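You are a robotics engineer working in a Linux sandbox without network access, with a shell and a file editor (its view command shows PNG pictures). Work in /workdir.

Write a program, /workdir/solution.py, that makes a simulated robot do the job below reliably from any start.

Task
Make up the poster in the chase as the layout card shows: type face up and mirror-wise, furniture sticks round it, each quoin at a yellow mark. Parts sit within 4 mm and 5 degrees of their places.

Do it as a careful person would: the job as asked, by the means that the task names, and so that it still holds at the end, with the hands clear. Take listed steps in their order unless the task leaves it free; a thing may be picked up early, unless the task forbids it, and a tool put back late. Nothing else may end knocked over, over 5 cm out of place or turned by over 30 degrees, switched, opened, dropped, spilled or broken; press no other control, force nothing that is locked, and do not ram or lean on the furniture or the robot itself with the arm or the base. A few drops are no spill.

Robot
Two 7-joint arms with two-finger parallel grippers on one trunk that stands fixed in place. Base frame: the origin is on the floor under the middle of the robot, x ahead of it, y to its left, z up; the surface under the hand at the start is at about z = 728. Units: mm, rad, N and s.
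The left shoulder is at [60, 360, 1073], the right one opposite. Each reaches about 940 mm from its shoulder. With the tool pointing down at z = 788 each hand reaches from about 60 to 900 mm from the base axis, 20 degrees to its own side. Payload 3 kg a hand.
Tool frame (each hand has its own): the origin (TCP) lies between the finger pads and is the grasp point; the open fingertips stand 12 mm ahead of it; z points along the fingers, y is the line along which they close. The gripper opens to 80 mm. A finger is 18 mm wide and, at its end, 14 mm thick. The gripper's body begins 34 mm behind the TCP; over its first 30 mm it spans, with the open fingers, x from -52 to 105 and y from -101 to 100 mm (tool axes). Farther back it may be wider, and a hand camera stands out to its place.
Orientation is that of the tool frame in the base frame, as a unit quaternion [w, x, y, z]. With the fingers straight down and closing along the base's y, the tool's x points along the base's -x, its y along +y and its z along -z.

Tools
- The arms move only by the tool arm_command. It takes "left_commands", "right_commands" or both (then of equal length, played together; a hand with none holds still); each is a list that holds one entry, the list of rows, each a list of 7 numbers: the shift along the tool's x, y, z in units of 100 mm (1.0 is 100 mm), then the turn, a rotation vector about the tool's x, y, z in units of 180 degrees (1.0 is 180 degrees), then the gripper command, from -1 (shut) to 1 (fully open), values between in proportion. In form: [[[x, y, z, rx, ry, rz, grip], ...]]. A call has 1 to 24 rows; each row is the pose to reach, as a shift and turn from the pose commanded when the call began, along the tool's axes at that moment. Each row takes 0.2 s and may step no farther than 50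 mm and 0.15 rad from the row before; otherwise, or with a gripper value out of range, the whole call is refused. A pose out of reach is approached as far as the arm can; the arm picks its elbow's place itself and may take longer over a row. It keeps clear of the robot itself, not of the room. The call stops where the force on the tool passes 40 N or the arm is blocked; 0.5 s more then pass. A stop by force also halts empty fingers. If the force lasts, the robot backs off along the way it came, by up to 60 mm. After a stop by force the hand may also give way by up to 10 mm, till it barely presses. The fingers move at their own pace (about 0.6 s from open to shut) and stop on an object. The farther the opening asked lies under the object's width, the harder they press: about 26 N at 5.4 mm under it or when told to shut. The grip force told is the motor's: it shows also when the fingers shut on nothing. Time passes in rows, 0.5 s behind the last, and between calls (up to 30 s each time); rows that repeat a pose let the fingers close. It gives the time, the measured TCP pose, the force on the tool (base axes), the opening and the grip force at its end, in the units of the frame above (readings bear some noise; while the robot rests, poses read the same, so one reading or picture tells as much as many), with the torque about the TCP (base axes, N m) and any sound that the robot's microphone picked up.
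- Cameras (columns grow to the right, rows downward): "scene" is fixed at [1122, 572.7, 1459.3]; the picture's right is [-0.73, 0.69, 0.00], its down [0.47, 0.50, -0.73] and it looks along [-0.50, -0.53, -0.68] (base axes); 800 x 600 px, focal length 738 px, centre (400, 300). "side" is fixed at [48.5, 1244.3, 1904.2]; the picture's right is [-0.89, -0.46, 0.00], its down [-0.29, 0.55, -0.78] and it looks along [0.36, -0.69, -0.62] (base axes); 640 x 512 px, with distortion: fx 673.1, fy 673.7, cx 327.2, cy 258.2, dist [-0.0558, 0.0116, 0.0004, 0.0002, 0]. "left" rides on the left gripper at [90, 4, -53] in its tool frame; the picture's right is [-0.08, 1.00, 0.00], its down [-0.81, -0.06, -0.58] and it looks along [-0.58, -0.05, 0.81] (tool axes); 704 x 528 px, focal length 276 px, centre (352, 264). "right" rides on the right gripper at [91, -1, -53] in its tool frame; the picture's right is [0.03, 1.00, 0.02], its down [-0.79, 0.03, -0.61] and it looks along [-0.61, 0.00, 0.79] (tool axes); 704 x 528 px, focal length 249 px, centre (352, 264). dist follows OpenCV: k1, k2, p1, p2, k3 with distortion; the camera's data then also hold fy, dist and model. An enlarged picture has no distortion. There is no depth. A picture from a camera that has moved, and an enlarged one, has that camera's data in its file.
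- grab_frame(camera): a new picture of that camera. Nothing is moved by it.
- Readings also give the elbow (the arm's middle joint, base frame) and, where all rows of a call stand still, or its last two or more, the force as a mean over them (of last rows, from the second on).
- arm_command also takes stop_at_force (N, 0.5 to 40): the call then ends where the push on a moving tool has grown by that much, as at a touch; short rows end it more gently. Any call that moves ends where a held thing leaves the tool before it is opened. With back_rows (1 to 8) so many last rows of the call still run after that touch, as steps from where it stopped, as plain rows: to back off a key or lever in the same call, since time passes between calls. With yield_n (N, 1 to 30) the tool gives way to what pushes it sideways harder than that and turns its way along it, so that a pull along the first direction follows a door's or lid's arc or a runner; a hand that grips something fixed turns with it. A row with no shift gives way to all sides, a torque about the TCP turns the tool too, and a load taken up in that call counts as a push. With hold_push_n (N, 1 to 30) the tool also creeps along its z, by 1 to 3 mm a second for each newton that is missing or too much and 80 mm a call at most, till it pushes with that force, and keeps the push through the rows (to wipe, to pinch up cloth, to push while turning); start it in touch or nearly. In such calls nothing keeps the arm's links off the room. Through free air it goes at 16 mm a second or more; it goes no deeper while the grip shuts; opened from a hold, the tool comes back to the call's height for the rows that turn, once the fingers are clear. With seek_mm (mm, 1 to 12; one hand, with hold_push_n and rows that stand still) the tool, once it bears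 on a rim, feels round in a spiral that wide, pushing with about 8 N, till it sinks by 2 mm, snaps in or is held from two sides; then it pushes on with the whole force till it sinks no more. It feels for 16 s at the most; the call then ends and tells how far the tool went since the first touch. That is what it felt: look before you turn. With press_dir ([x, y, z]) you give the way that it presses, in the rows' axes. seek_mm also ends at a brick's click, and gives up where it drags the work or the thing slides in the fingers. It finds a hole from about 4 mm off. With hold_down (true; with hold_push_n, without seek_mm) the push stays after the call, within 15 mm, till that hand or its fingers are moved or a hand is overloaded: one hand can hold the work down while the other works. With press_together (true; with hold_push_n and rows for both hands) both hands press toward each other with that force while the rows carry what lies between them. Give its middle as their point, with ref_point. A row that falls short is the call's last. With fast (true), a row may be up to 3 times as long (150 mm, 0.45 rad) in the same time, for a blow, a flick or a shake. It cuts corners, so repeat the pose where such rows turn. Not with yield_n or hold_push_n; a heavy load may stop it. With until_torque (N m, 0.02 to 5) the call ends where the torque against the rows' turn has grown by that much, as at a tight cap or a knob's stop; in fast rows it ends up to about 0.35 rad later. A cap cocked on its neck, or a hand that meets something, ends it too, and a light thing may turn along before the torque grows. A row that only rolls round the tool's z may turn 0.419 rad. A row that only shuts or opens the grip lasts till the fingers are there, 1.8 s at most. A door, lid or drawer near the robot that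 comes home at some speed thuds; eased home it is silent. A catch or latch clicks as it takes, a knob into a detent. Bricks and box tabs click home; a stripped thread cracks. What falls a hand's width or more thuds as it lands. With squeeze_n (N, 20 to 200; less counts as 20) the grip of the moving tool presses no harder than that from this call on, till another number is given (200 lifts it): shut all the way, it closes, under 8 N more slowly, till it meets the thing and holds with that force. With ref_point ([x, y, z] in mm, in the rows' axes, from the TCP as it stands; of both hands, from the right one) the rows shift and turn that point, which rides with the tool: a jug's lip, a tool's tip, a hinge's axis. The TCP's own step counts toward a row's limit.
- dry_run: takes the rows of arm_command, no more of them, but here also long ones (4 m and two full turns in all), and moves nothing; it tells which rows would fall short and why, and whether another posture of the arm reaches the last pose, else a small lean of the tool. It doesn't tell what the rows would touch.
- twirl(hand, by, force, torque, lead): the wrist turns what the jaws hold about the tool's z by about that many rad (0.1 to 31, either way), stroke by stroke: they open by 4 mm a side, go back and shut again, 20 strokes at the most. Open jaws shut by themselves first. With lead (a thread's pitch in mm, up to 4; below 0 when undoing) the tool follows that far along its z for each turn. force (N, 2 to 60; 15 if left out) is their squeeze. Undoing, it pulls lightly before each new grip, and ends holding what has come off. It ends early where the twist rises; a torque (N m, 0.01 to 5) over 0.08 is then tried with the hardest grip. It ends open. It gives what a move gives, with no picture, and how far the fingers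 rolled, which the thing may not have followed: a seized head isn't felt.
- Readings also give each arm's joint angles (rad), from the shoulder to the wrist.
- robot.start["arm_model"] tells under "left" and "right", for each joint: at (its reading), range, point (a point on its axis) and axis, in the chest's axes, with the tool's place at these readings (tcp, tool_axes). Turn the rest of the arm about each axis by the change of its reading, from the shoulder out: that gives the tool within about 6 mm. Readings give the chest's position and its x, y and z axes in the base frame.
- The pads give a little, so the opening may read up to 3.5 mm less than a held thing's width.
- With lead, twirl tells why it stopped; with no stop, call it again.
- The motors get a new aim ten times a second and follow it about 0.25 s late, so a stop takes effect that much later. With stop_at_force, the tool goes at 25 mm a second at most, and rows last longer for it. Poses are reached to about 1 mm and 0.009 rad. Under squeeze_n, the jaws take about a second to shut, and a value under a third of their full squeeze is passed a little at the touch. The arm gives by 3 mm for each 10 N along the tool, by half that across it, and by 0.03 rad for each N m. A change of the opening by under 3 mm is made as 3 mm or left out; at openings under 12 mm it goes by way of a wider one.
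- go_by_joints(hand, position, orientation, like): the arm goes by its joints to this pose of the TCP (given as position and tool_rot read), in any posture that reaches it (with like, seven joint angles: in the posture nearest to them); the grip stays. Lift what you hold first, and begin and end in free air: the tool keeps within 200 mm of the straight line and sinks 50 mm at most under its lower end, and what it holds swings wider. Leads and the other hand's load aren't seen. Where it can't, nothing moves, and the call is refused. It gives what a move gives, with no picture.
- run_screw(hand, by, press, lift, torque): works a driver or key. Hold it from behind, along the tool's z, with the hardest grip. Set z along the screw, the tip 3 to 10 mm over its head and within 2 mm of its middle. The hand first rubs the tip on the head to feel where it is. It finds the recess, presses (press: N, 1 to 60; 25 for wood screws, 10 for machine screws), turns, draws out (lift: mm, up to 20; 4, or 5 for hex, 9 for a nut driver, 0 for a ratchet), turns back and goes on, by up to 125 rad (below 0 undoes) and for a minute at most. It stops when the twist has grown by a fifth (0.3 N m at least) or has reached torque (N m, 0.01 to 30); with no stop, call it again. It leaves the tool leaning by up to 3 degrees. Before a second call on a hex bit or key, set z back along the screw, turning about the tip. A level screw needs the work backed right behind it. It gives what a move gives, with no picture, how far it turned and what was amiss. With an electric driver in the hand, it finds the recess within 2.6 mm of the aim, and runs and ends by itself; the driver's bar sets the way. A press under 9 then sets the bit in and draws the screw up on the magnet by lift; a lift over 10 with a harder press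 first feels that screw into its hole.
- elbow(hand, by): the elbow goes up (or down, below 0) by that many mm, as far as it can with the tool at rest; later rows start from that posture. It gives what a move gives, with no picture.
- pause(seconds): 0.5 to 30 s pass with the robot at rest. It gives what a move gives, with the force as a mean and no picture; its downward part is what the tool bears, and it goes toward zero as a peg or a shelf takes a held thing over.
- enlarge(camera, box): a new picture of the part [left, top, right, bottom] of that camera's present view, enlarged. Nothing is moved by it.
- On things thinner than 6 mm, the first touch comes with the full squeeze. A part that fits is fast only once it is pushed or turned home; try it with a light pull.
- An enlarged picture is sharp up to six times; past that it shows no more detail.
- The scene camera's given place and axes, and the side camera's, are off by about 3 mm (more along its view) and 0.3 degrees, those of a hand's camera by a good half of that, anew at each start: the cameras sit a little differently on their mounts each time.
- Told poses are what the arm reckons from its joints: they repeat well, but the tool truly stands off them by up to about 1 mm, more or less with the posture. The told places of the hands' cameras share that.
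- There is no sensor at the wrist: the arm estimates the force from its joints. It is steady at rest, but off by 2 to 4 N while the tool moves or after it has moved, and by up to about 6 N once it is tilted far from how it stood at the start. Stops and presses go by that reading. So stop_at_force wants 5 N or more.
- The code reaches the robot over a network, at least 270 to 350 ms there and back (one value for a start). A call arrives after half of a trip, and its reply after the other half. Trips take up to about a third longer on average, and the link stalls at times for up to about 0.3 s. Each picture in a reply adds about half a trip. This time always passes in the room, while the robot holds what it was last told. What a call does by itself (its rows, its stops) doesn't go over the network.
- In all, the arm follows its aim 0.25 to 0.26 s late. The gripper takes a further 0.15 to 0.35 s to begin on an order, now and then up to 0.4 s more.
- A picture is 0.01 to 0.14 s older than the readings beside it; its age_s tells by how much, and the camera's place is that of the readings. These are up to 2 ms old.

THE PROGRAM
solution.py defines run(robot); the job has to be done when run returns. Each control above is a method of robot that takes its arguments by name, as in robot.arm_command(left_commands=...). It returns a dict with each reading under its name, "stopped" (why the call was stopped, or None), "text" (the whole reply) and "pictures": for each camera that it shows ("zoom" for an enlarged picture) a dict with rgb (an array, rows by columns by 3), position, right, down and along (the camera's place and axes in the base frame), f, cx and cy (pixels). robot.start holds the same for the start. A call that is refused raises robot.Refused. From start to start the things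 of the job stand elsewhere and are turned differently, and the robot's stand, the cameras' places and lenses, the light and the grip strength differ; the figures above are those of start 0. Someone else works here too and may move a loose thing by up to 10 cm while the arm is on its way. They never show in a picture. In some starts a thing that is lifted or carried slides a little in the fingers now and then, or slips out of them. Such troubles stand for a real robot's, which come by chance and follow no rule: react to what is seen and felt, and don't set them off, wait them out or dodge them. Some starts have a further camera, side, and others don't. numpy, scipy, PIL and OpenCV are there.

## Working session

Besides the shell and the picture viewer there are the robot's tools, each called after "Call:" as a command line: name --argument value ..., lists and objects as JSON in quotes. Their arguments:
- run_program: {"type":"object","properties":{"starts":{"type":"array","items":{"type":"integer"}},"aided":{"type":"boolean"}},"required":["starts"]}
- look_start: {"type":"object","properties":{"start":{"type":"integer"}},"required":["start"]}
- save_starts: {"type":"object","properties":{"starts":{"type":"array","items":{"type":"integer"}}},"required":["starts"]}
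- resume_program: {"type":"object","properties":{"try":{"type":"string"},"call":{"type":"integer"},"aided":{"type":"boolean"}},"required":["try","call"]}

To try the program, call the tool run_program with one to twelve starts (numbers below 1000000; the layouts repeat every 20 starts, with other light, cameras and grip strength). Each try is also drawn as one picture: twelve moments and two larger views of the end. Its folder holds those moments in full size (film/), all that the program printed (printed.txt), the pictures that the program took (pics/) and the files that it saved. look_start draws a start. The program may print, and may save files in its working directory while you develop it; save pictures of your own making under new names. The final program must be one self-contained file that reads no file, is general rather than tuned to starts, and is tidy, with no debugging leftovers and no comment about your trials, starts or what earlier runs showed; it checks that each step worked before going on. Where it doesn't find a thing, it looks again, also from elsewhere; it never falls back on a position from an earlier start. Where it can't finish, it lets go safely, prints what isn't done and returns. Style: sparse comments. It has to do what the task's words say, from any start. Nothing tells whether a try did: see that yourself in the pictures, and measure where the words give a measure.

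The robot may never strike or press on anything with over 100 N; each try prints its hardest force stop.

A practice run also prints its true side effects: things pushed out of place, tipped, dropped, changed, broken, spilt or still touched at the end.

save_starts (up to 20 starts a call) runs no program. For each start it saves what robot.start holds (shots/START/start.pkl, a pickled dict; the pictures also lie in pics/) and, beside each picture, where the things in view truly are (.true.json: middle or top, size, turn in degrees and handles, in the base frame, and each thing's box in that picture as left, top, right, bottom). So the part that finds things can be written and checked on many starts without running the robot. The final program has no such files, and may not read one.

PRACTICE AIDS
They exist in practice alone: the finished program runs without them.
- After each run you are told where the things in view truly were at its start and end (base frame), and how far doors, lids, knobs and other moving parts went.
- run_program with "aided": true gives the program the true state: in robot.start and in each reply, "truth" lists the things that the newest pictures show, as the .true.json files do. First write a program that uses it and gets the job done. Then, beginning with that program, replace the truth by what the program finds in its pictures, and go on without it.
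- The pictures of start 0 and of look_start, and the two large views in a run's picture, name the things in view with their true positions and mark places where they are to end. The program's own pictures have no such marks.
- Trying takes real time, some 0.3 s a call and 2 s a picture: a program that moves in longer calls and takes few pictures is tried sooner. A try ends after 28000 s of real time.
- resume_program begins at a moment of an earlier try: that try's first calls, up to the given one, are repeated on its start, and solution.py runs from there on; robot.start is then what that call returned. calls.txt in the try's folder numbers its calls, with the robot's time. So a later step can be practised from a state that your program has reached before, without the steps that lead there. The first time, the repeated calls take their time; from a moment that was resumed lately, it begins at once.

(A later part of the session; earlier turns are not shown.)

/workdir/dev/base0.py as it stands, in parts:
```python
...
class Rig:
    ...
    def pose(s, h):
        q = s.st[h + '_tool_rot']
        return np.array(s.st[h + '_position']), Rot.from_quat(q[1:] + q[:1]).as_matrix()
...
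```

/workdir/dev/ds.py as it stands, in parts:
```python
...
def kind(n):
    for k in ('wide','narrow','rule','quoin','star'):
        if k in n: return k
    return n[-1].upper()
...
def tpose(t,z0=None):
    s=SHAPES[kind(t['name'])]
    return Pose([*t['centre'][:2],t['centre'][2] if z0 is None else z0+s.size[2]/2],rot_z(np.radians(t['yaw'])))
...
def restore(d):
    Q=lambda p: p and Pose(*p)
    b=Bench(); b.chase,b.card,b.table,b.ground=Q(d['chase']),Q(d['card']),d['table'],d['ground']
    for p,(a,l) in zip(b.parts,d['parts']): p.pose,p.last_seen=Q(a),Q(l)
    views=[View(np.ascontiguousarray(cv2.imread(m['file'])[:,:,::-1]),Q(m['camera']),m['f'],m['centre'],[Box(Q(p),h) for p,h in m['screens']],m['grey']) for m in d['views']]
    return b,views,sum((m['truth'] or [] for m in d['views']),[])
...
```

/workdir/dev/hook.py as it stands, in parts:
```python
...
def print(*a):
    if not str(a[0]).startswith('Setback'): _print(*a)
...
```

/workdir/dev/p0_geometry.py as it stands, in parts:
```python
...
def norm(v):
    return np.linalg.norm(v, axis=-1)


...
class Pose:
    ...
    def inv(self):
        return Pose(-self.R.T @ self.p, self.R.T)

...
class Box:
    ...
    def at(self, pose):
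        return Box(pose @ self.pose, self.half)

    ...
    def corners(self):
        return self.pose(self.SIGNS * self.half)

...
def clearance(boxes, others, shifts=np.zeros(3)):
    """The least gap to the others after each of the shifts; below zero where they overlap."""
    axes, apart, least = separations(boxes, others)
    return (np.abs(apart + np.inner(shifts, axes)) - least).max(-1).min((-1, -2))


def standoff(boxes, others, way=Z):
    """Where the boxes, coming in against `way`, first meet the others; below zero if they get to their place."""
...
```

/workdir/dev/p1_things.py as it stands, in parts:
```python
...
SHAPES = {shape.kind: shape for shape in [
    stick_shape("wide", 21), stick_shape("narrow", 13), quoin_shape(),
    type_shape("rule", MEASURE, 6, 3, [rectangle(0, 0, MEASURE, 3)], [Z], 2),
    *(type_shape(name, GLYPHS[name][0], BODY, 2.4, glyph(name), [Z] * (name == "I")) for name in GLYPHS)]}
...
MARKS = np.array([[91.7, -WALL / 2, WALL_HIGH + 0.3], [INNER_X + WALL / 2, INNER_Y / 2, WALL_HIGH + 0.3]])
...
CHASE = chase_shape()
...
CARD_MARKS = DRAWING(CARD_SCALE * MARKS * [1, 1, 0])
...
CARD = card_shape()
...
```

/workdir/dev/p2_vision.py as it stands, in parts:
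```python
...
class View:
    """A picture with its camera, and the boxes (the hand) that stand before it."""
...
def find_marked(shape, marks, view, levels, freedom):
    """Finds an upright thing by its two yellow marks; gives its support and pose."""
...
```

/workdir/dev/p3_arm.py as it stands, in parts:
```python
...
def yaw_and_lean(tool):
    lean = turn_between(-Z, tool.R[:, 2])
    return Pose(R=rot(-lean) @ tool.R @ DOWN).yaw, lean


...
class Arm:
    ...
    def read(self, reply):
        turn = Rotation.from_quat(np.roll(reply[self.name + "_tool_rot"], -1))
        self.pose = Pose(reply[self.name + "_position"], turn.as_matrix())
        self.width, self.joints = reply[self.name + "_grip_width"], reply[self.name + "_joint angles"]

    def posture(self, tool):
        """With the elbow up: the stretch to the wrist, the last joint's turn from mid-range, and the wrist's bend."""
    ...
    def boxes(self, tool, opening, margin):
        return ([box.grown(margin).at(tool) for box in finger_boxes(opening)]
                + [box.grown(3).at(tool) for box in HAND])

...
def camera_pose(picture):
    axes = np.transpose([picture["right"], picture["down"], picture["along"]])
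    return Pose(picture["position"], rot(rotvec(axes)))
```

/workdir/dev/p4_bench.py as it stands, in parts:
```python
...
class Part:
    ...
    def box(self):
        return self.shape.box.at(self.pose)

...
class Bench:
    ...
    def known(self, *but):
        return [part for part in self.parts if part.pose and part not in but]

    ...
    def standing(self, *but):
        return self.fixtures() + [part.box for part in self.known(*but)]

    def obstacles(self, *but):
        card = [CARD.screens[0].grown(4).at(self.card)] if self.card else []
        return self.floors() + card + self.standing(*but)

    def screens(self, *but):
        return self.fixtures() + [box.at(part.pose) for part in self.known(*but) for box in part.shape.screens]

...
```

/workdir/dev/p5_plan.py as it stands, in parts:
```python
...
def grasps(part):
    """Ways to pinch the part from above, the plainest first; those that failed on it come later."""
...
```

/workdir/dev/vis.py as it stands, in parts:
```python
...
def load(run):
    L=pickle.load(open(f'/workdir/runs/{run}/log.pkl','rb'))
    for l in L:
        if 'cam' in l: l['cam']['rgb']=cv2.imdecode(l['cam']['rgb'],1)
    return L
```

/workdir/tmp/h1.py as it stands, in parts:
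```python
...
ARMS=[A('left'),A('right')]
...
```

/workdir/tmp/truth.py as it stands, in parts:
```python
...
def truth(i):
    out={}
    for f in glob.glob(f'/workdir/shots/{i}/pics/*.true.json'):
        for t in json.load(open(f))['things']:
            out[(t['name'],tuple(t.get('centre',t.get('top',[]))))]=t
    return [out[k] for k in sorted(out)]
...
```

```bash
cd /workdir && cat dev/p6_job.py; cat dev/build.py; cat dev/ed.py; cat tmp/f_drop.py
```

```text
# ---------------------------------------------------------------- the job

IN_HAND, ASKEW = (3, 0.4, 3, 0.01, 0.2, 0.015), (3, 3, 3, 0.1, 0.2, 0.05)
NEARLY = (14, 0.3)


def square(centre, half_x, half_y=None):
    return centre + np.c_[rectangle(0, 0, 2 * half_x, 2 * (half_y or half_x)), np.zeros(4)]


class Compositor:
    def __init__(self, robot):
        self.arms, self.mishaps = [Arm(robot, "left"), Arm(robot, "right")], (Setback, robot.Refused)
        self.bench, self.slots = Bench(), []
        self.tries, self.in_doubt = collections.Counter(), False

    # -- getting about

    def cruising_height(self, arm, poses):
        obstacles, heights = self.bench.obstacles(), []
        for tool in poses:
            boxes = arm.boxes(tool, max(arm.opening, arm.width), 7)
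            if arm.load:
                boxes.append(arm.load.shape.box.grown(7).at(tool @ arm.hold))
            lowest = min(box.corners()[:, 2].min() for box in boxes)
            heights.append(tool.p[2] + max(standoff(boxes, obstacles), self.bench.table + 25 - lowest))
        return max(heights)

    def travel(self, arm, target):
        """Up, across and down, as low as is clear, bending toward the robot where the card is in the way."""
        for other in self.arms:
            if other is not arm and not other.load and target is not arm.home:
                self.park(other)
        start, routes = arm.aim, []
        straight = arm.line(start, target, 30)
        for bend in (0, 50, 100, 170):
            middle = straight[len(straight) // 2].moved(-bend * X)
            poses = [start, *arm.line(start, middle, 20), *arm.line(middle, target, 20)]
            height = self.cruising_height(arm, poses)
            routes.append((max(height, min(start.p[2], target.p[2])) + 0.15 * bend, height, middle))
        _, height, middle = min(routes, key=lambda route: route[0])
        raised = [pose.moved(max(height - pose.p[2], 0) * Z) for pose in (start, middle, target)]
        arm.go(*raised, target, step=22 if arm.load else 45)

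    def park(self, arm):
        if norm(arm.aim.p - arm.home.p) > 20:
            self.travel(arm, arm.home)
        if arm.wound_up():
            LOG("unwind", arm.name, arm.joints)  #DBG
            arm.unwind()

    def overlook(self, arm, eye, yaw, tip, points):
        """A picture of the points from `eye`, with the camera tipped down by `tip`; None if out of reach."""
        tool = tool_pose((0, 0, 0), yaw, rot_z(yaw) @ Y * tip)
        tool = tool.moved(eye - tool(arm.mount.p))
        if not arm.reaches(tool) or self.cruising_height(arm, [tool]) > tool.p[2]:
            return None
        arm.opening = 80
        self.travel(arm, tool)
        return arm.look(points)

    def look_round(self, centre, radius, height=200):
        """Pictures of the surroundings of `centre` from three sides."""
        centre, views = np.r_[centre[:2], self.bench.table + 10], []
        arm = min(self.arms, key=lambda arm: norm(centre - arm.shoulder) + 0.3 * norm(centre - arm.aim.p))
        for x, y in ((-30, 100), (-110, 0), (-30, -100)):
            eyes = ((centre + [x - back, y * arm.side, height], 0.25 - back / 400) for back in (0, 50, 100, 160))
            looks = (self.overlook(arm, eye, 0, tip, square(centre, radius)) for eye, tip in eyes)
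            views += itertools.islice(filter(None, looks), 1)
        if not views:
            raise Setback("no hand can look there")
        if norm(centre - self.bench.chase(MIDDLE)) < 150 and not self.bench.align(views):
            self.find_chase(views)
        return views

    # -- the first look round

    def sweep(self, arm, shift=0):
        """Pictures that cover this arm's half of the bench."""
        table, views = self.bench.table, []
        for far, y in ((0, 390), (1, 390), (1, 120), (0, 120)):
            y = arm.side * (y + shift)
            eye, middle = [(480, 610)[far] - abs(shift), y, table + 350], [(470, 740)[far], y, table]
            views.append(self.overlook(arm, eye, 0, (0.45, 0.1)[far], square(middle, 170, 240)))
        return [view for view in views if view]

    def scan(self, views):
        windows = [(view, view.on_level(view.extent / 2, self.bench.table), 260) for view in views]
        self.bench.scan(self.bench.parts, views, windows)

    def find_chase(self, views):
        levels = self.bench.table + BED_HIGH + np.arange(-21, 22, 3)
        found = [find_marked(CHASE, MARKS, view, levels, (20, 20, 10, 0.002, 0.002, 0.5)) for view in views]
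        score, pose = max(found, key=lambda pair: pair[0])
        LOG("chase", score, pose and pose.p, level=2)  #DBG
        if score > 0.6:
            self.bench.chase, self.bench.table = pose, pose.p[2] - BED_HIGH

    def study_card(self, arm):
        bench = self.bench
        for x, y in ((570, 0), (570, 130), (570, -130), (500, 0), (640, 60), (640, -60)):
            eye = np.array([x, bench.card.p[1] if bench.card else y, bench.table + 310])
            view = self.overlook(arm, eye, 0, -0.45, square([x + 300, y, bench.table], 3000))
            score, pose = find_marked(CARD, CARD_MARKS, view, [bench.table], (20, 20, 4, 0.01, 0.01, 0.5))
            LOG("card", score, pose and pose.p, level=2)  #DBG
            if score > 0.55:
                view = arm.look(pose(CARD.points))
                bench.card = fit(CARD, pose, [view], (2, 2, 2, 0.005, 0.005, 0.01))
                lines = read_card(bench.card, view)
                if lines:
                    self.slots = forme(lines)
                    return
        raise Setback("the layout card could not be read")

    def calibrate(self, arm, views):
        """Sees the chase from three sides and touches its bed, to learn how the camera sits on this hand."""
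        bench = self.bench
        middle, close = bench.chase(MIDDLE), []
        for turn in (0, 1.4, 2.8):
            yaw = bench.chase.yaw + np.pi / 2 - arm.side * turn
            eye = middle + rot_z(yaw) @ [-75, 0, 165]
            close.append(self.overlook(arm, eye, yaw, 0.1, BED.at(bench.chase).corners()))
        close = [view for view in close if view]
        touch = tool_pose(middle + TIP * Z, bench.chase.yaw + np.pi / 2 - arm.side * np.pi / 2)
        arm.opening = 40
        self.travel(arm, touch.moved(25 * Z))
        if not arm.feel(touch.moved(-14 * Z), 1):
            raise Setback("the bed of the chase was not felt")
        floor = arm.pose.p[2] - TIP
        arm.go(arm.aim.moved(40 * Z))
        bench.chase, correction = calibrate(bench.chase, views + close, floor)
        bench.table, arm.correction = bench.chase.p[2] - BED_HIGH, arm.correction @ correction
        patch = np.vstack([square(middle, 30), square(middle, 15)])
        arm.grey[:] = np.median([sample(view.rgb, view.project(patch)[None])[0] for view in close], (0, 1))
        LOG("calibrated", arm.name, "%.2f %.2f" % (floor, floor - middle[2]), bench.chase.p, correction.p, 1000 * rotvec(correction.R), "%.2f" % support(CHASE, bench.chase, close), len(close))  #DBG

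    def survey(self):
        for arm in self.arms:
            self.park(arm)
        for shift in (0, -70, 70):
            sweeps = {arm: self.sweep(arm, shift) for arm in self.arms}
            self.find_chase(sum(sweeps.values(), []))
            if self.bench.chase:
                break
        else:
            raise Setback("the chase was not found")
        self.study_card(self.arms[1])
        for arm in reversed(self.arms):
            self.calibrate(arm, sweeps[arm])
        for views in sweeps.values():
            self.scan(views)
        corners = np.vstack([box.corners() for box in [BED.at(self.bench.chase)] + [p.box for p in self.bench.known()]])
        self.bench.ground = cv2.convexHull(corners[:, :2].astype(np.float32))

    # -- handling one part

    def pick(self, arm, part, grasp):
        bench, before = self.bench, part.pose
        if arm.wound_up():
            self.park(arm)
        arm.opening = 80
        self.travel(arm, (before @ grasp.approach).moved(42 * Z))
        bench.refresh([arm.look(part.box.grown([45, 45, 5]).corners())], before.p, 70)
        if not part.pose or norm(part.pose.p - before.p) > 8 or norm(rotvec(part.pose.R @ before.R.T)) > 0.2:
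            raise Setback(f"the {part.shape.kind} has moved")
        part.failed.append(grasp)
        tool, opening = part.pose @ grasp.approach, opening_for(arm, part, grasp, bench.obstacles(part), 0.5)
        if not opening:
            raise Setback(f"no room for the fingers at the {part.shape.kind}")
        back = -tool.R[:, 2]
        above = tool.moved(back * (standoff(arm.boxes(tool, 0, 6)[:2], [part.box], back)))
        above = above.moved(back * max(bench.table + TYPE_HIGH + TIP + 4 - above.p[2], 0) / back[2])
        arm.grip(opening)
        arm.go(above.moved(8 * back), above, step=12)
        arm.rebase()
        if arm.feel(tool) and norm(arm.pose.p - tool.p) > 1.5:
            part.lose()
            raise Setback(f"the fingers met something at the {part.shape.kind}")
        if not arm.clasp(grasp.width):
            arm.grip(opening)
            part.lose()
            raise Setback(f"the {part.shape.kind} is not in the fingers")
        LOG("   gripped", arm.width - grasp.width, arm.pose.p - tool.p, level=2)  #DBG
        arm.load, arm.hold, part.pose = part, grasp.tool.inv(), None
        arm.go(arm.aim.moved(20 * Z), step=7)
        part.failed.clear()

    def refit_hold(self, arm, view):
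        """Measures how the part sits in the fingers: it may have slid or swung."""
        shape, rated = arm.load.shape, []
        slips = [(swing * Y, slide) for swing in (0, 0.15, -0.15, 0.35, -0.35)
                 for slide in (4 * Z, *np.outer(range(-8, 9, 4), X))]
        slips += [(roll * X, sink * Z) for roll in (0.1, -0.1, 0.2, -0.2, 0.3, -0.3) for sink in (0, 3)]
        for turn, slide in slips:
            guess = arm.pose @ Pose(slide + 8 * Z, rot(turn)) @ Pose(-8 * Z) @ arm.hold
            pose = fit(shape, guess, [view], ASKEW if turn[0] else IN_HAND, (3, 3, 2, 1.2, 0.8, 0.8), axes=arm.pose.R)
            doubt = 0.004 * norm(pose.p - arm.pose(arm.hold.p)) + 0.08 * bool(turn[0])
            rated.append((support(shape, pose, [view]) - doubt, pose))
        score, pose = max(rated, key=lambda pair: pair[0])
        LOG("   hold %.2f" % score, len(rated), (arm.pose.inv() @ pose).p - arm.hold.p, 100 * rotvec((arm.pose.inv() @ pose).R @ arm.hold.R.T), level=1 if score < 0.75 or norm(pose.p - arm.pose(arm.hold.p)) > 2.5 else 2)  #DBG
        if score < 0.5 or not arm.holds():
            raise Setback(f"the {shape.kind} is not seen in the fingers")
        arm.hold = arm.pose.inv() @ pose

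    def hover(self, arm, goal):
        """Carries the part over the goal and measures both in one picture; gives the goal as seen from there."""
        bench, box, chase = self.bench, arm.load.shape.box, self.bench.chase
        tool = goal @ arm.hold.inv()
        self.travel(arm, tool.moved((self.cruising_height(arm, [tool]) - tool.p[2]) * Z))
        view = arm.look(np.vstack([box.grown(10).at(arm.pose @ arm.hold).corners(), square(goal.p, 70)]))
        self.refit_hold(arm, view)
        if bench.in_chase(goal) and not bench.refit_chase(view, [box.grown(1).at(arm.pose @ arm.hold)]):
            raise Setback("the chase is not where it was")
        return bench.chase @ chase.inv() @ goal

    def lower(self, arm, pose):
        """Lets the held part down to the pose; false if it catches on the way."""
        tool = pose @ arm.hold.inv()
        boxes = [arm.load.shape.box.grown(4).at(pose)] + arm.boxes(tool, arm.span, 3)
        clear = max(standoff(boxes, self.bench.obstacles()), 3)
        arm.go(tool.moved(max(arm.aim.p[2] - tool.p[2], clear + 6) * Z), step=10)
        arm.go(tool.moved((clear + 6) * Z), tool.moved(clear * Z), step=4)
        arm.rebase()
        arm.feel(tool)
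        return arm.pose.p[2] < tool.p[2] + 1.8

    def set_down(self, arm, goal, pushes=()):
        """Puts the held part at the goal, pushing it up to its neighbours in the given chase directions."""
        bench, part = self.bench, arm.load
        for aside in (0, 0.6, -0.6, 1.2, -1.2):
            goal = self.hover(arm, goal)
            entry, gap = entry_for(part.shape, goal, bench.standing())
            height = release_height(arm, arm.hold.inv(), arm.span, entry, goal, bench.obstacles())
            LOG("   entry", (entry.p - goal.p) @ bench.chase.R, "gap %.1f height %.1f" % (gap, height), level=2)  #DBG
            if gap < -0.3 or height > 20:
                raise Setback(f"no way in for the {part.shape.kind}")
            entry = entry.moved(bench.chase.R @ [aside, -aside, height])
            if self.lower(arm, entry):
                break
            LOG("   caught", aside, arm.pose(arm.hold.p) - entry.p)  #DBG
        else:
            raise Setback(f"the {part.shape.kind} does not go down")
        tool = entry @ arm.hold.inv()
        for push in pushes:
            way = bench.chase.R @ push
            tool = tool.moved(((goal.p - entry.p) @ way - 0.3) * way)
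            # Pressed across the line of the jaws, the part would swing in them.
            pressed = tool.moved((0.6 + 1.1 * abs(way @ tool.R[:, 1])) * way)
            arm.go(pressed, pressed, tool, step=1.2)
        part.pose, arm.load = bench.settled(part.shape, arm.pose @ arm.hold), None
        arm.grip(arm.span + 4)
        self.withdraw(arm, part)

    def withdraw(self, arm, part):
        """Lifts the hand off the part and checks how it and its neighbours lie."""
        arm.go(arm.aim.moved(20 * Z), step=7)
        arm.opening = 80
        arm.go(arm.aim.moved(35 * Z), step=12)
        view = arm.look(np.vstack([part.box.grown(20).corners(), square(part.pose.p, 80)]))
        if self.bench.in_chase(part.pose):
            self.bench.refit_chase(view)
        self.bench.refresh([view], part.pose.p, 80, part)

    # -- putting things right

    def lay_aside(self, arm):
        bench, part, tool = self.bench, arm.load, arm.hold.inv()
        up = attitude_for(bench, arm, part.shape, tool, arm.span)[1]
        pose = spot_for(bench, self.arms, arm, part, tool, arm.span, up, arm.pose @ arm.hold)
        LOG("   aside", part.shape.kind, up, pose and pose.p)  #DBG
        if not pose:
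            raise Setback(f"no free place for the {part.shape.kind}")
        self.set_down(arm, pose)

    def let_go(self, arm):
        """Lowers the held part by feel, over free ground if the arm gets there."""
        for spot in free_spots(self.bench, arm.load, arm.home.p)[:1]:
            self.attempt(self.travel, arm, tool_pose([*spot, self.bench.table + 90], 0))
        room = -standoff(arm.boxes(arm.aim, arm.span + 6, 3), self.bench.obstacles())
        arm.feel(arm.aim.moved(-room * Z))
        arm.unload()
        arm.grip(arm.span + 6)
        arm.go(arm.aim.moved(55 * Z), step=10)

    def hand_over(self, part, giver, first, pose, taker, second):
        self.pick(giver, part, first)
        self.travel(giver, pose @ first.tool)
        self.refit_hold(giver, giver.look(part.shape.box.grown(30).at(pose).corners()))
        tool = giver.pose @ giver.hold @ second.tool
        taker.opening = 80
        try:
            self.travel(taker, tool.moved([0, 180 * taker.side, 90]))
            taker.go(tool @ Pose(-45 * Z), step=15)
            view = taker.look(part.shape.box.grown(30).at(pose).corners())
            tool = fit(part.shape, giver.pose @ giver.hold, [view], (2, 2, 2, 0.02, 0.02, 0.02),
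                       screens=giver.boxes(giver.pose, giver.width, 1)) @ second.tool
            LOG("   handover", tool.p - (giver.pose @ giver.hold @ second.tool).p)  #DBG
            taker.grip(second.width + 16)
            if taker.feel(tool) or not taker.clasp(second.width):
                taker.grip(second.width + 16)
                raise Setback(f"the {part.shape.kind} was not handed over")
            giver.load, taker.load, taker.hold = None, part, second.tool.inv()
            giver.grip(first.width + 16)
        finally:
            free = giver if taker.load else taker
            free.move(free.aim @ Pose(-45 * Z), free.aim.moved([0, 180 * free.side, 90]), step=12)
            self.park(free)

    def slide(self, part, goal, arm, path, press):
        arm.opening = 0
        self.travel(arm, path[0].moved(36 * Z))
        arm.go(path[0].moved(28 * Z), step=4)
        arm.rebase()
        arm.feel(path[0].moved(-3 * press * Z))
        short = arm.pose.p[2] - path[0].p[2]
        if abs(short) > 1.5 + press:
            part.lose()
            raise Setback(f"the {part.shape.kind} is not where the fingers felt for it")
        LOG("   slide", part.shape.kind, goal.p - part.pose.p, "press", press, "short %.1f" % short, yaw_and_lean(path[0])[1])  #DBG
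        part.pose, self.in_doubt = goal, True
        arm.move(*(pose.moved((short - press) * Z) for pose in path), step=1.5)
        self.withdraw(arm, part)

    def rearrange(self, part):
        """Brings a part that is in the way, has toppled or can't be gripped a step nearer to standing free."""
        bench, arms = self.bench, self.arms
        rolled = part.shape.long and part.shape.uprightness(part.pose.R[2]) < 0.7
        if rolled and (plan := plan_handover(bench, arms, part)):
            return self.hand_over(part, *plan)
        for other in sorted(self.loose(), key=lambda other: clearance([part.box], [other.box]) + 30 * (other is not part)):
            if clearance([part.box], [other.box]) > 25:
                break
            if plan := plan_aside(bench, arms, other):
                return self.pick(plan[0], other, plan[1])
            if plan := plan_freeing(bench, arms, other):
                return self.slide(other, *plan)
        part.lose()
        raise Setback(f"no way to take hold of the {part.shape.kind}")

    def hunt(self, part):
        bench, turn = self.bench, self.tries[self.hunt, part]
        if part.last_seen:
            views = self.look_round(part.last_seen.p, 170, (200, 160, 260)[(turn - 1) % 3])
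            bench.scan_tumbled(part, views, 0.66 if turn == 1 else 0.55)
            LOG("   found", part.pose and ("%.2f" % part.belief, part.pose.p - bench.table * Z, part.pose.R[2]))  #DBG
            bench.refresh(views, part.last_seen.p, 110)
        for arm in self.arms:
            if not part.pose and (turn > 1 or not part.last_seen):
                self.scan(self.sweep(arm, (0, -70, 70)[turn % 3]))
        if part.pose:
            self.tries[self.hunt, part] = 0

    def recover(self):
        for arm in self.arms:
            if arm.load and not arm.holds():
                arm.unload()
            if arm.aim.p[2] < self.bench.table + 75:
                arm.move(arm.aim.moved(40 * Z), step=8)
            if arm.cramped:
                arm.move(arm.aim.moved((arm.home.p[2] - arm.aim.p[2]) * (Z - 0.2 * X)), step=22)
                arm.unwind()

    # -- the forme

    def occupant(self, slot, distance=3.2, angle=0.065):
        place = self.bench.chase @ slot.place
        for part in self.bench.known():
            if part.shape is slot.shape and np.less(part.off(place), (distance, angle)).all() and self.bench.stands(part):
                return part
        return None

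    def open_slots(self):
        return [slot for slot in self.slots if not self.occupant(slot)]

    def loose(self):
        return self.bench.known(*map(self.occupant, self.slots))

    def strays(self):
        """The loose parts that do not stand face up on the table, the topmost first."""
        return sorted((part for part in self.loose() if self.bench.in_chase(part.pose) or not self.bench.stands(part)),
                      key=lambda part: -part.pose.p[2])

    def crowding(self, slot):
        """The filled slots whose parts leave too little room in this one."""
        filled = [other for other in self.slots if self.occupant(other)]
        entry, gap = entry_for(slot.shape, self.bench.chase @ slot.packed, self.bench.standing(*self.loose()))
        return [other for other in filled if gap < 0.35 + 0.2 * self.tries[self.fill, slot]
                and clearance([slot.shape.box.at(entry)], [self.occupant(other).box]) < gap + 0.4]

    def nudge(self, slot):
        bench, part = self.bench, self.occupant(slot, *NEARLY)
        off = (slot.packed.p + 0.8 * sum(slot.pushes) - bench.chase.inv()(part.pose.p)) * [1, 1, 0]
        most = bench.chase.R @ (off * (np.abs(off) == np.abs(off).max()))
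        plan = (plan_push(bench, self.arms, part, most) or plan_draw(bench, self.arms, part, bench.chase.R @ off)
                or plan_draw(bench, self.arms, part, most / 2))
        if not plan:
            raise Setback(f"no room for the fingers on the {slot.name}")
        self.slide(part, *plan)

    def fill(self, slot):
        bench, goal = self.bench, self.bench.chase @ slot.packed
        parts = [part for part in self.loose() if part.shape is slot.shape]
        parts = [part for part in parts if part in self.strays()] or parts
        if entry_for(slot.shape, goal, bench.standing(*parts))[1] < -0.3:
            raise Setback(f"no room for the {slot.name}")
        plans = [(plan, part) for part in parts if (plan := plan_setting(bench, self.arms, part, goal))]
        if not plans:
            return self.rearrange(parts[self.tries[self.fill, slot] % len(parts)])
        (cost, arm, grasp, goal), part = min(plans, key=lambda entry: entry[0][0])
        LOG(slot.name, arm.name, "cost %.1f" % cost, grasp.tool.p, part.pose.p.round(), level=2)  #DBG
        self.pick(arm, part, grasp)
        self.set_down(arm, goal, slot.pushes)
        LOG("   set", slot.name, part.pose and (bench.chase.inv()(part.pose.p) - slot.packed.p), part.pose and "%.3f" % part.off(goal)[1], level=2)  #DBG
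        if not self.occupant(slot):
            raise Setback(f"the {slot.name} is not seen in its place")

    def inspect(self):
        middle = self.bench.chase(MIDDLE)
        self.bench.refresh(self.look_round(middle, 140, 170), middle, 130)

    def chores(self):
        """What is left to do, the most pressing first, each as (tries allowed, action, its arguments...)."""
        bench, loose = self.bench, self.loose()
        for arm in self.arms:
            if arm.load:
                yield from ((2, self.lay_aside, arm), (np.inf, self.let_go, arm))
            else:
                del self.tries[self.lay_aside, arm]
        lost = [part for part in bench.parts if not part.pose]
        yield from ((1, self.hunt, part) for part in lost)
        if self.in_doubt:
            yield np.inf, self.inspect
        yield from ((4, self.nudge, slot) for slot in self.open_slots() if self.occupant(slot, *NEARLY))
        slots = [slot for slot in self.open_slots()
                 if self.tries[self.fill, slot] < 8 and any(part.shape is slot.shape for part in loose)]
        strays = self.strays()
        if [part.shape for part in strays] != [slot.shape for slot in slots[:1]]:
            yield from ((6, self.rearrange, part) for part in strays)
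        yield from ((4, self.hunt, part) for part in lost)
        for slot in slots[:1]:
            yield from ((2, self.nudge, other) for other in self.crowding(slot))
            yield np.inf, self.fill, slot

    def attempt(self, action, *arguments):
        try:
            action(*arguments)
        except self.mishaps as mishap:
            print(f"Setback: {mishap}")
            LOG("SETBACK", str(mishap)[:90])  #DBG
            return False
        return True

    def work(self):
        surveyed = self.attempt(self.survey)
        for _ in range(150 * surveyed):
            chore = next((chore[1:] for chore in self.chores() if self.tries[chore[1:]] < chore[0]), None)
            if not chore:
                break
            self.tries[chore] += 1
            LOG("CHORE", chore[0].__name__, [getattr(a, "name", None) or a.shape.kind for a in chore[1:]], self.tries[chore], level=1 + (chore[0] == self.fill and self.tries[chore] == 1))  #DBG
            done = self.attempt(*chore)
            self.in_doubt = chore[0] != self.inspect and (self.in_doubt or not done or not self.open_slots())
            if not done:
                self.attempt(self.recover)
        self.attempt(self.recover)
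        for arm in self.arms:
            if arm.load:
                self.attempt(self.let_go, arm)
            self.attempt(self.park, arm)
        left = [slot.name for slot in self.open_slots()] if surveyed else ["the whole forme"]
        print("Not done: " + ", ".join(left) if left else "The forme is made up.")
        LOG("open", left)  #DBG


def run(robot):
    Compositor(robot).work()
import sys,glob
src=''.join(open(f).read() for f in sorted(glob.glob('/workdir/dev/p[0-9]_*.py')))
if 'final' in sys.argv: src=''.join(l for l in src.splitlines(True) if not l.rstrip().endswith('#DBG'))
else: src+=open('/workdir/dev/hook.py').read()+''.join(open(f).read() for f in sys.argv[1:])
open('/workdir/solution.py','w').write(src); compile(src,'s','exec'); print(len(src.splitlines()),'lines')
def sub(f,a,b):
    f=f if '/' in f else __import__('glob').glob(f'/workdir/dev/{f}_*.py')[0]
    s=open(f).read(); assert s.count(a)==1,(f,a,s.count(a)); open(f,'w').write(s.replace(a,b))
def between(f,a,b,new):
    f=f if '/' in f else __import__('glob').glob(f'/workdir/dev/{f}_*.py')[0]
    s=open(f).read(); assert s.count(a)==1,(f,a,s.count(a)); i=s.index(a); j=s.index(b,i+1); open(f,'w').write(s[:i]+new+s[j:])
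# drops parts on purpose over the chase or on the way
_hover=Compositor.hover
_ST={}
def _hv(self,arm,goal):
    rng=_ST.setdefault('rng',np.random.default_rng(int(abs(self.bench.card.p[1]))+SEED))
    if self.bench.in_chase(goal) and rng.random()<PROB and _ST.setdefault('n',0)<MOSTN:
        _ST['n']+=1
        tool=(goal@arm.hold.inv()).moved([*rng.normal(0,1,2)*rng.choice([0,12,40]),0],Z*rng.normal(0,1)*rng.choice([0,.3]))
        self.travel(arm,tool.moved((self.cruising_height(arm,[tool])-tool.p[2])*Z))
        LOG('INJECT drop',arm.load.shape.kind,(tool(arm.hold.p)-goal.p)@self.bench.chase.R)
        o=arm.opening; arm.grip(arm.span+8); arm.move(arm.aim.moved(30*Z)); arm.grip(o); raise Setback('the part slipped')
    return _hover(self,arm,goal)
Compositor.hover=_hv
SEED,PROB,MOSTN=0,.4,9
_MOST=1100
```

```bash
cd /workdir && cat dev/ds.py; cat dev/hook.py; cat tmp/h3.py; cat tmp/h1.py | head -30; ls; ls shots | head -30; ls shots/10 shots/10/pics
```

```text
import sys,os; sys.path.insert(0,'/workdir/dev'); sys.path.insert(0,'/workdir/tmp')
from vis import sheet, load
import glob, pickle, time
def LOG(*a,level=1): print(*a)
for f in sorted(glob.glob('/workdir/dev/p[0-9]_*.py')): exec(compile(open(f).read(),f,'exec'))
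np.set_printoptions(precision=2,suppress=True,linewidth=200)
from truth import truth
def kind(n):
    for k in ('wide','narrow','rule','quoin','star'):
        if k in n: return k
    return n[-1].upper()
def mkview(l,fix=None):
    c=l['cam']; tool=Pose(l['p'],l['R']); cam=Pose(c['position'],np.array([c['right'],c['down'],c['along']]).T)
    if fix is not None:
        cam=cam.moved(tool.R@fix[:3]+fix[6:9],tool.R@fix[3:6]); tool=tool.moved(fix[6:9])
    v=View(c['rgb'],cam,c['f'],[c['cx']-.5,c['cy']-.5],[b.grown(1).at(tool) for b in finger_boxes(l['width'])+PALM]); v.tool=tool
    return v
def tpose(t,z0=None):
    s=SHAPES[kind(t['name'])]
    return Pose([*t['centre'][:2],t['centre'][2] if z0 is None else z0+s.size[2]/2],rot_z(np.radians(t['yaw'])))
def draw(v,items,scale=1,screens=(),gamma=.7):
    im=cv2.resize((255*(v.rgb/255.)**gamma).astype(np.uint8),None,fx=scale,fy=scale,interpolation=cv2.INTER_CUBIC)
    for s,p in items:
        pts,ways,off,clear,pitch,sh=match_edges(s,p,v,1.0,screens)
        ok=clear*np.clip(2-np.abs(off)/np.hypot(.45,.6*pitch),0,1)
        for q,o in zip(v.project(pts),ok): cv2.circle(im,tuple(int(x) for x in ((q+.5)*scale-.5)*16),20,(0,255,255) if o>.5 else (255,0,0),-1,cv2.LINE_AA,4)
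    return im
RUNS=[0,1,2,3,4,5,6,7,9,10,11,12]
def calls(run):
    d=f'/workdir/runs/{run}'; C,L,end=pickle.load(open(d+'/log.pkl','rb'))
    files=sorted((f for f in glob.glob(d+'/pics/*.png') if '/000_' not in f),key=lambda f:int(os.path.basename(f).split('_')[0]))
    need=[(n,k,p) for n,c in enumerate(C) if n and isinstance(c[2],dict) for k,p in c[2]['pictures'].items()]
    for (n,k,p),f in zip(need[::-1],files[::-1]): p['file']=f
    for k,p in C[0][2]['pictures'].items(): p['file']=d+f'/pics/000_{k}.png'
    return C,L,end
def pic(C,n):
    p=list(C[n][2]['pictures'].values())[0]; return np.ascontiguousarray(cv2.imread(p['file'])[:,:,::-1])
class Done(BaseException): pass
class Replay:
    class Refused(Exception): pass
    def __init__(s,run,until=1e9):
        s.C,s.L,s.end=calls(run); s.n=0; s.until=until; s.start=s.get(0)
    def get(s,n):
        r=dict(s.C[n][2]); r['pictures']={k:dict(p,rgb=np.ascontiguousarray(cv2.imread(p['file'])[:,:,::-1])) for k,p in r['pictures'].items()}; return r
    def __getattr__(s,name):
        def call(**kw):
            if s.n>=min(s.until,len(s.C)-1): raise Done('end')
            s.n+=1; c=s.C[s.n]
            if c[0]!=name or set(c[1])!=set(kw): raise Done(f'diverged at {s.n}: {name} vs {c[0]}')
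            if isinstance(c[2],str): raise s.Refused(c[2])
            return s.get(s.n)
        return call
def replay(run,until=1e9,verbose=0,own=True):
    """runs the try's own solution.py (own) or the present parts; gives job, views by call number, namespace"""
    ns={}
    src=open(f'/workdir/runs/{run}/solution.py').read().split('# ======== development hook')[0] if own else ''.join(open(f).read() for f in sorted(glob.glob('/workdir/dev/p[0-9]_*.py')))
    exec(compile(src,'sol','exec'),ns); R=Replay(run,until); views={}
    ns['LOG']=lambda *a,level=1: level<=verbose and print(R.n,*a)
    look=ns['Arm'].look
    def keep(self,*a,**k): v=look(self,*a,**k); views[R.n]=v; v.hand=self.name; v.truth=R.C[R.n][2].get('truth'); return v
    ns['Arm'].look=keep
    job=ns['Compositor'](R)
    try: job.work()
    except Done as e:
        if str(e)!='end': print(e)
    except ns['Setback'] as e: print('gave up',e)
    return job,views,ns
def bright(im): return (255*(im/255.)**.7).astype(np.uint8)
def cases(pattern='*',what=None):
    for f in sorted(glob.glob(f'/workdir/tmp/set_{pattern}.pkl')):
        for d in pickle.load(open(f,'rb')):
            if what in (None,d['what']): yield d
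def restore(d):
    Q=lambda p: p and Pose(*p)
    b=Bench(); b.chase,b.card,b.table,b.ground=Q(d['chase']),Q(d['card']),d['table'],d['ground']
    for p,(a,l) in zip(b.parts,d['parts']): p.pose,p.last_seen=Q(a),Q(l)
    views=[View(np.ascontiguousarray(cv2.imread(m['file'])[:,:,::-1]),Q(m['camera']),m['f'],m['centre'],[Box(Q(p),h) for p,h in m['screens']],m['grey']) for m in d['views']]
    return b,views,sum((m['truth'] or [] for m in d['views']),[])
def err(part,T):
    ts=[t for t in T if kind(t['name'])==part.shape.kind]
    if not ts or not part.pose: return None
    t=min(ts,key=lambda t:norm(np.array(t['centre'])-part.pose.p)); e=part.pose.p-t['centre']
    if part.shape.kind=='quoin' and norm(e)>30: return None
    yaw=np.degrees(np.arctan2(part.pose.R[1,0],part.pose.R[0,0]))-t['yaw']; m=180 if len(part.shape.symmetries)>1 else 360
    return e,(yaw+m/2)%m-m/2,t['tilt'],np.degrees(np.arccos(np.clip(part.pose.R[2,2],-1,1)))


# ======== development hook
import pickle as _pickle, traceback as _tb
np.set_printoptions(precision=2, suppress=True, linewidth=200)
_CALLS, _LINES, _MOST = [], [], 640
_print = print
def print(*a):
    if not str(a[0]).startswith('Setback'): _print(*a)
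def LOG(*a, level=1):
    _LINES.append((level, len(_CALLS) - 1, ' '.join(str(x) for x in a)))
def _strip(r):
    r = dict(r); r['pictures'] = {k: {a: b for a, b in p.items() if a != 'rgb'} for k, p in r.get('pictures', {}).items()}
    return r
class _Rec:
    def __init__(s, robot):
        s._r, s.start, s.Refused = robot, robot.start, robot.Refused
        _CALLS.append(('start', {}, _strip(robot.start)))
    def __getattr__(s, name):
        def call(**kw):
            if len(_CALLS) > _MOST: raise RuntimeError('too many calls')
            try: r = getattr(s._r, name)(**kw)
            except s.Refused as e:
                _CALLS.append((name, kw, str(e))); LOG('REFUSED', e); raise
            _CALLS.append((name, kw, _strip(r))); r = dict(r); r.pop('truth', None)
            return r
        return call
_run = run
_JOB = []
_init = Compositor.__init__
def _keep(self, robot):
    _init(self, robot); _JOB.append(self)
Compositor.__init__ = _keep
def run(robot):
    rec = _Rec(robot)
    try: _run(rec)
    except Exception: LOG('CRASH', _tb.format_exc()); print('CRASH')
    finally:
        b = _JOB[0].bench
        if 'truth' in robot.start and len(_CALLS) < _MOST: rec.grab_frame(camera='scene')
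        end = dict(chase=b.chase and (b.chase.p, b.chase.R), parts=[(p.shape.kind, p.pose and (p.pose.p, p.pose.R)) for p in b.parts])
        _pickle.dump((_CALLS, _LINES, end), open('log.pkl', 'wb'))
__name__='x'; exec(open('tmp/h1.py').read())
job,views,ns=replay('014_start10',44)
b=Bench(); B=job.bench; Q=lambda p: p and Pose(p.p,p.R)
b.chase,b.card,b.table,b.ground=Q(B.chase),Q(B.card),B.table,B.ground
for p,q in zip(b.parts,B.parts): p.pose=Q(q.pose)
pickle.dump(dict(chase=(b.chase.p,b.chase.R),card=(b.card.p,b.card.R),table=b.table,ground=b.ground,parts=[(p.pose and (p.pose.p,p.pose.R),None) for p in b.parts],views=[]),open('tmp/b10.pkl','wb'))
p=min(b.known(),key=lambda p:norm(p.pose.p[:2]-[734,-128])); print(b.card.inv()(p.box.corners()).round())
print(plan_aside(b,ARMS,p),plan_freeing(b,ARMS,p))
ob=b.obstacles(p)
for cost,g in grasps(p):
    t=p.pose@g.approach
    if standoff(ARMS[0].boxes(t,g.width+5,1.2),ob,-t.R[:,2])<0: print(round(cost),g.tool.p,yaw_and_lean(t)[1],[np.round(a.posture(t),2) for a in ARMS])
exec(open('dev/ds.py').read())
class A(Arm):
    def __init__(s,name): s.name=name; s.side=1 if name=='left' else -1; s.shoulder=np.array([60,360*s.side,1073]); s.home=tool_pose([620, 490 * s.side, 1000], 0)
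ARMS=[A('left'),A('right')]
if __name__=='__main__':
  rng=np.random.default_rng(1)
  for i,d in enumerate(cases('*','refresh')):
    if i%25: continue
    b,V,T=restore(d)
    ps=[p for p in b.known() if p.shape.long and not b.in_chase(p.pose)]
    if not ps: continue
    p=ps[rng.integers(len(ps))]; p.pose=b.settled(p.shape,p.pose@Pose(R=rot(rng.choice([-1,1])*np.pi/2*X))); t0=time.time()
    pl=plan_handover(b,ARMS,p)
    if not pl: print(d['run'],d['n'],p.shape.kind,None,'%.1f'%(time.time()-t0)); continue
    g,f,pose,t,s=pl; out=[]
    for arm,tool in ((g,pose@f.tool),(t,pose@s.tool)):
        way=[tool,tool@Pose(-45*Z),tool.moved([0,180*arm.side,90]),arm.home]
        ps=np.array([arm.posture(q) for a,c in zip(way,way[1:]) for q in arm.line(a,c,20)])
        out.append((ps[:,0].min(),ps[:,0].max(),abs(ps[:,1]).max(),abs(np.diff(ps[:,1])).sum(),ps[:,2].min()))
    print(d['run'],d['n'],p.shape.kind,pose.p[:2],np.array(out).ravel().round(1),'%.1f'%(time.time()-t0))
dev
pics
runs
shots
solution.py
start0
tmp
0
1
10
11
12
13
14
15
16
17
18
19
2
3
4
5
6
7
8
9
shots/10:
pics
start.pkl

shots/10/pics:
000_left.json
000_left.png
000_left.true.json
000_right.json
000_right.png
000_right.true.json
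000_scene.json
000_scene.png
000_scene.true.json
000_side.json
000_side.png
000_side.true.json
```

View /workdir/shots/10/pics/000_side.png

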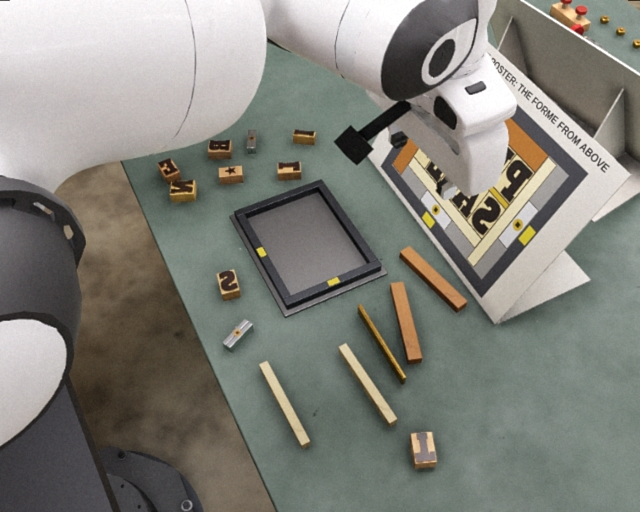

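```bash
cd /workdir && cat > tmp/h4.py <<'E'
__name__='x'; exec(open('tmp/h1.py').read())
b,_,_=restore(pickle.load(open('tmp/b10.pkl','rb')))
print('card',b.card.p,b.card.yaw,'chase',b.chase.p,b.chase.yaw,b.table)
for q in b.known(): print(q.shape.kind,q.pose.p.round(),round(np.degrees(q.pose.yaw)))
p=min(b.known(),key=lambda p:norm(p.pose.p[:2]-[734,-128])); print(b.card.inv()(p.box.corners()).round())
ob=b.obstacles(p)
for cost,g in grasps(p):
    t=p.pose@g.approach
    if standoff(ARMS[0].boxes(t,g.width+5,1.2),ob,-t.R[:,2])<0: print(round(cost),g.tool.p,yaw_and_lean(t)[1],[np.round(a.posture(t),2) for a in ARMS])
im=np.full((1000,800,3),255,np.uint8)
def dr(box,c):
    h=cv2.convexHull(np.c_[400-box.corners()[:,1]*.8,1000-box.corners()[:,0]*.9].astype(np.int32)); cv2.polylines(im,[h],True,c,1)
for o in b.standing(): dr(o,(0,0,0))
dr(p.box,(0,0,255))
cv2.imwrite('tmp/a.png',im[:700])
E
python3 tmp/h4.py | head -60
```

```text
card [785.67 -35.84 727.93] -1.6412938573746194 chase [528.13 141.07 736.1 ] -1.626045363649872 730.096937817756
wide [ 734. -128.  738.] 97
narrow [ 425. -199.  739.] -92
quoin [625. 312. 739.] -118
rule [ 595. -188.  743.] 86
T [ 554. -355.  743.] 154
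N [460. 255. 742.] -116
I [716. 269. 742.] 50
R [562. 320. 742.] 61
P [588. 429. 743.] -9
star [551. 247. 742.] 68
E [457. 315. 743.] 2
L [648. 202. 742.] 65
A [466. 460. 742.] -10
S [444.  25. 742.] -13
wide [ 650. -173.  739.] -112
narrow [ 542. -232.  739.] -90
quoin [417. -66. 738.] -157
[[162. -21.   2.]
 [162. -21.  18.]
 [166. -42.   2.]
 [166. -42.  18.]
 [ 25. -47.   2.]
 [ 25. -47.  18.]
 [ 29. -68.   2.]
 [ 29. -68.  18.]]
```

```bash
cd /workdir && cat > tmp/h5.py <<'E'
__name__='x'; exec(open('tmp/h1.py').read())
out={}
ims=[]
for s in range(20):
    st=pickle.load(open(f'shots/{s}/start.pkl','rb')); T=truth(s)
    table=np.median([t['centre'][2]-SHAPES[kind(t['name'])].size[2]/2 for t in T])
    V=[View(np.ascontiguousarray(p['rgb']),camera_pose(p),p['f'],[p['cx']-.5,p['cy']-.5]) for k,p in st['pictures'].items()]
    V=[View(cv2.resize(v.rgb,None,fx=2,fy=2),v.camera,2*v.f,2*v.centre+.5) for v in V]
    sc,card=max((find_marked(CARD,CARD_MARKS,v,[table],(20,20,4,.01,.01,.5)) for v in V),key=lambda e:e[0])
    sh,chase=max((find_marked(CHASE,MARKS,v,[table+6],(20,20,4,.002,.002,.5)) for v in V),key=lambda e:e[0])
    b=Bench(); b.table=table; b.card=card if sc>.3 else None; b.chase=chase if sh>.3 else None
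    for t in T:
        p=next(p for p in b.parts if p.shape.kind==kind(t['name']) and not p.pose); p.pose=tpose(t,table)
    near=[(p.shape.kind,round(float(clearance([p.box],[CARD.screens[0].at(card)])))) for p in b.known() if b.card and clearance([p.box],[CARD.screens[0].at(card)])<60]
    print(s,'%.2f %.2f'%(sc,sh),card and card.p.round(),len(T),near)
    im=np.full((330,480,3),255,np.uint8)
    for o in b.standing():
        h=cv2.convexHull(np.c_[240-o.corners()[:,1]*.42,470-o.corners()[:,0]*.42].astype(np.int32)); cv2.polylines(im,[h],True,(0,0,0),1)
    cv2.putText(im,str(s),(5,120),0,.7,(0,0,255),2); ims.append(im[90:])
    out[s]=dict(chase=b.chase and (b.chase.p,b.chase.R),card=b.card and (b.card.p,b.card.R),table=b.table,ground=None,parts=[(p.pose and (p.pose.p,p.pose.R),None) for p in b.parts],views=[])
pickle.dump(out,open('tmp/b_all.pkl','wb'))
cv2.imwrite('tmp/a.png',np.vstack([np.hstack(ims[i:i+4]) for i in range(0,20,4)]))
E
python3 tmp/h5.py
```

```text
0 0.68 0.88 [847. 101. 724.] 16 []
1 0.88 0.90 [783.  28. 727.] 16 [('wide', 26)]
2 0.83 0.89 [792.  97. 736.] 16 [('T', 31), ('L', 26)]
3 0.88 0.91 [748. -62. 726.] 16 [('wide', 60), ('narrow', 32)]
4 0.88 0.84 [857.  19. 730.] 16 [('T', 38)]
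5 0.91 0.91 [836. -16. 718.] 16 [('rule', 31), ('N', 53), ('P', 51)]
6 0.84 0.93 [778.  29. 724.] 16 [('I', 31), ('R', 35), ('wide', 16)]
7 0.77 0.89 [793. -34. 729.] 16 [('A', 57), ('S', 47), ('wide', 34)]
8 0.22 0.93 [836. 153. 729.] 16 []
9 0.94 0.91 [809. 103. 737.] 16 [('E', 20)]
10 0.89 0.95 [785. -36. 728.] 16 [('wide', 17)]
11 0.86 0.94 [781.  56. 719.] 16 [('A', 49), ('S', 38)]
12 0.84 0.88 [835. -48. 730.] 16 []
13 0.85 0.90 [866. -31. 721.] 16 []
14 0.60 0.90 [877. -88. 738.] 16 [('wide', 49), ('narrow', 40)]
15 0.84 0.90 [750. 205. 740.] 16 [('wide', 23)]
16 0.80 0.88 [832. -61. 731.] 16 [('L', 44)]
17 0.90 0.92 [833. -36. 712.] 16 []
18 0.76 0.90 [802. 244. 723.] 16 [('P', 19)]
19 0.87 0.92 [800. -48. 736.] 16 []
```

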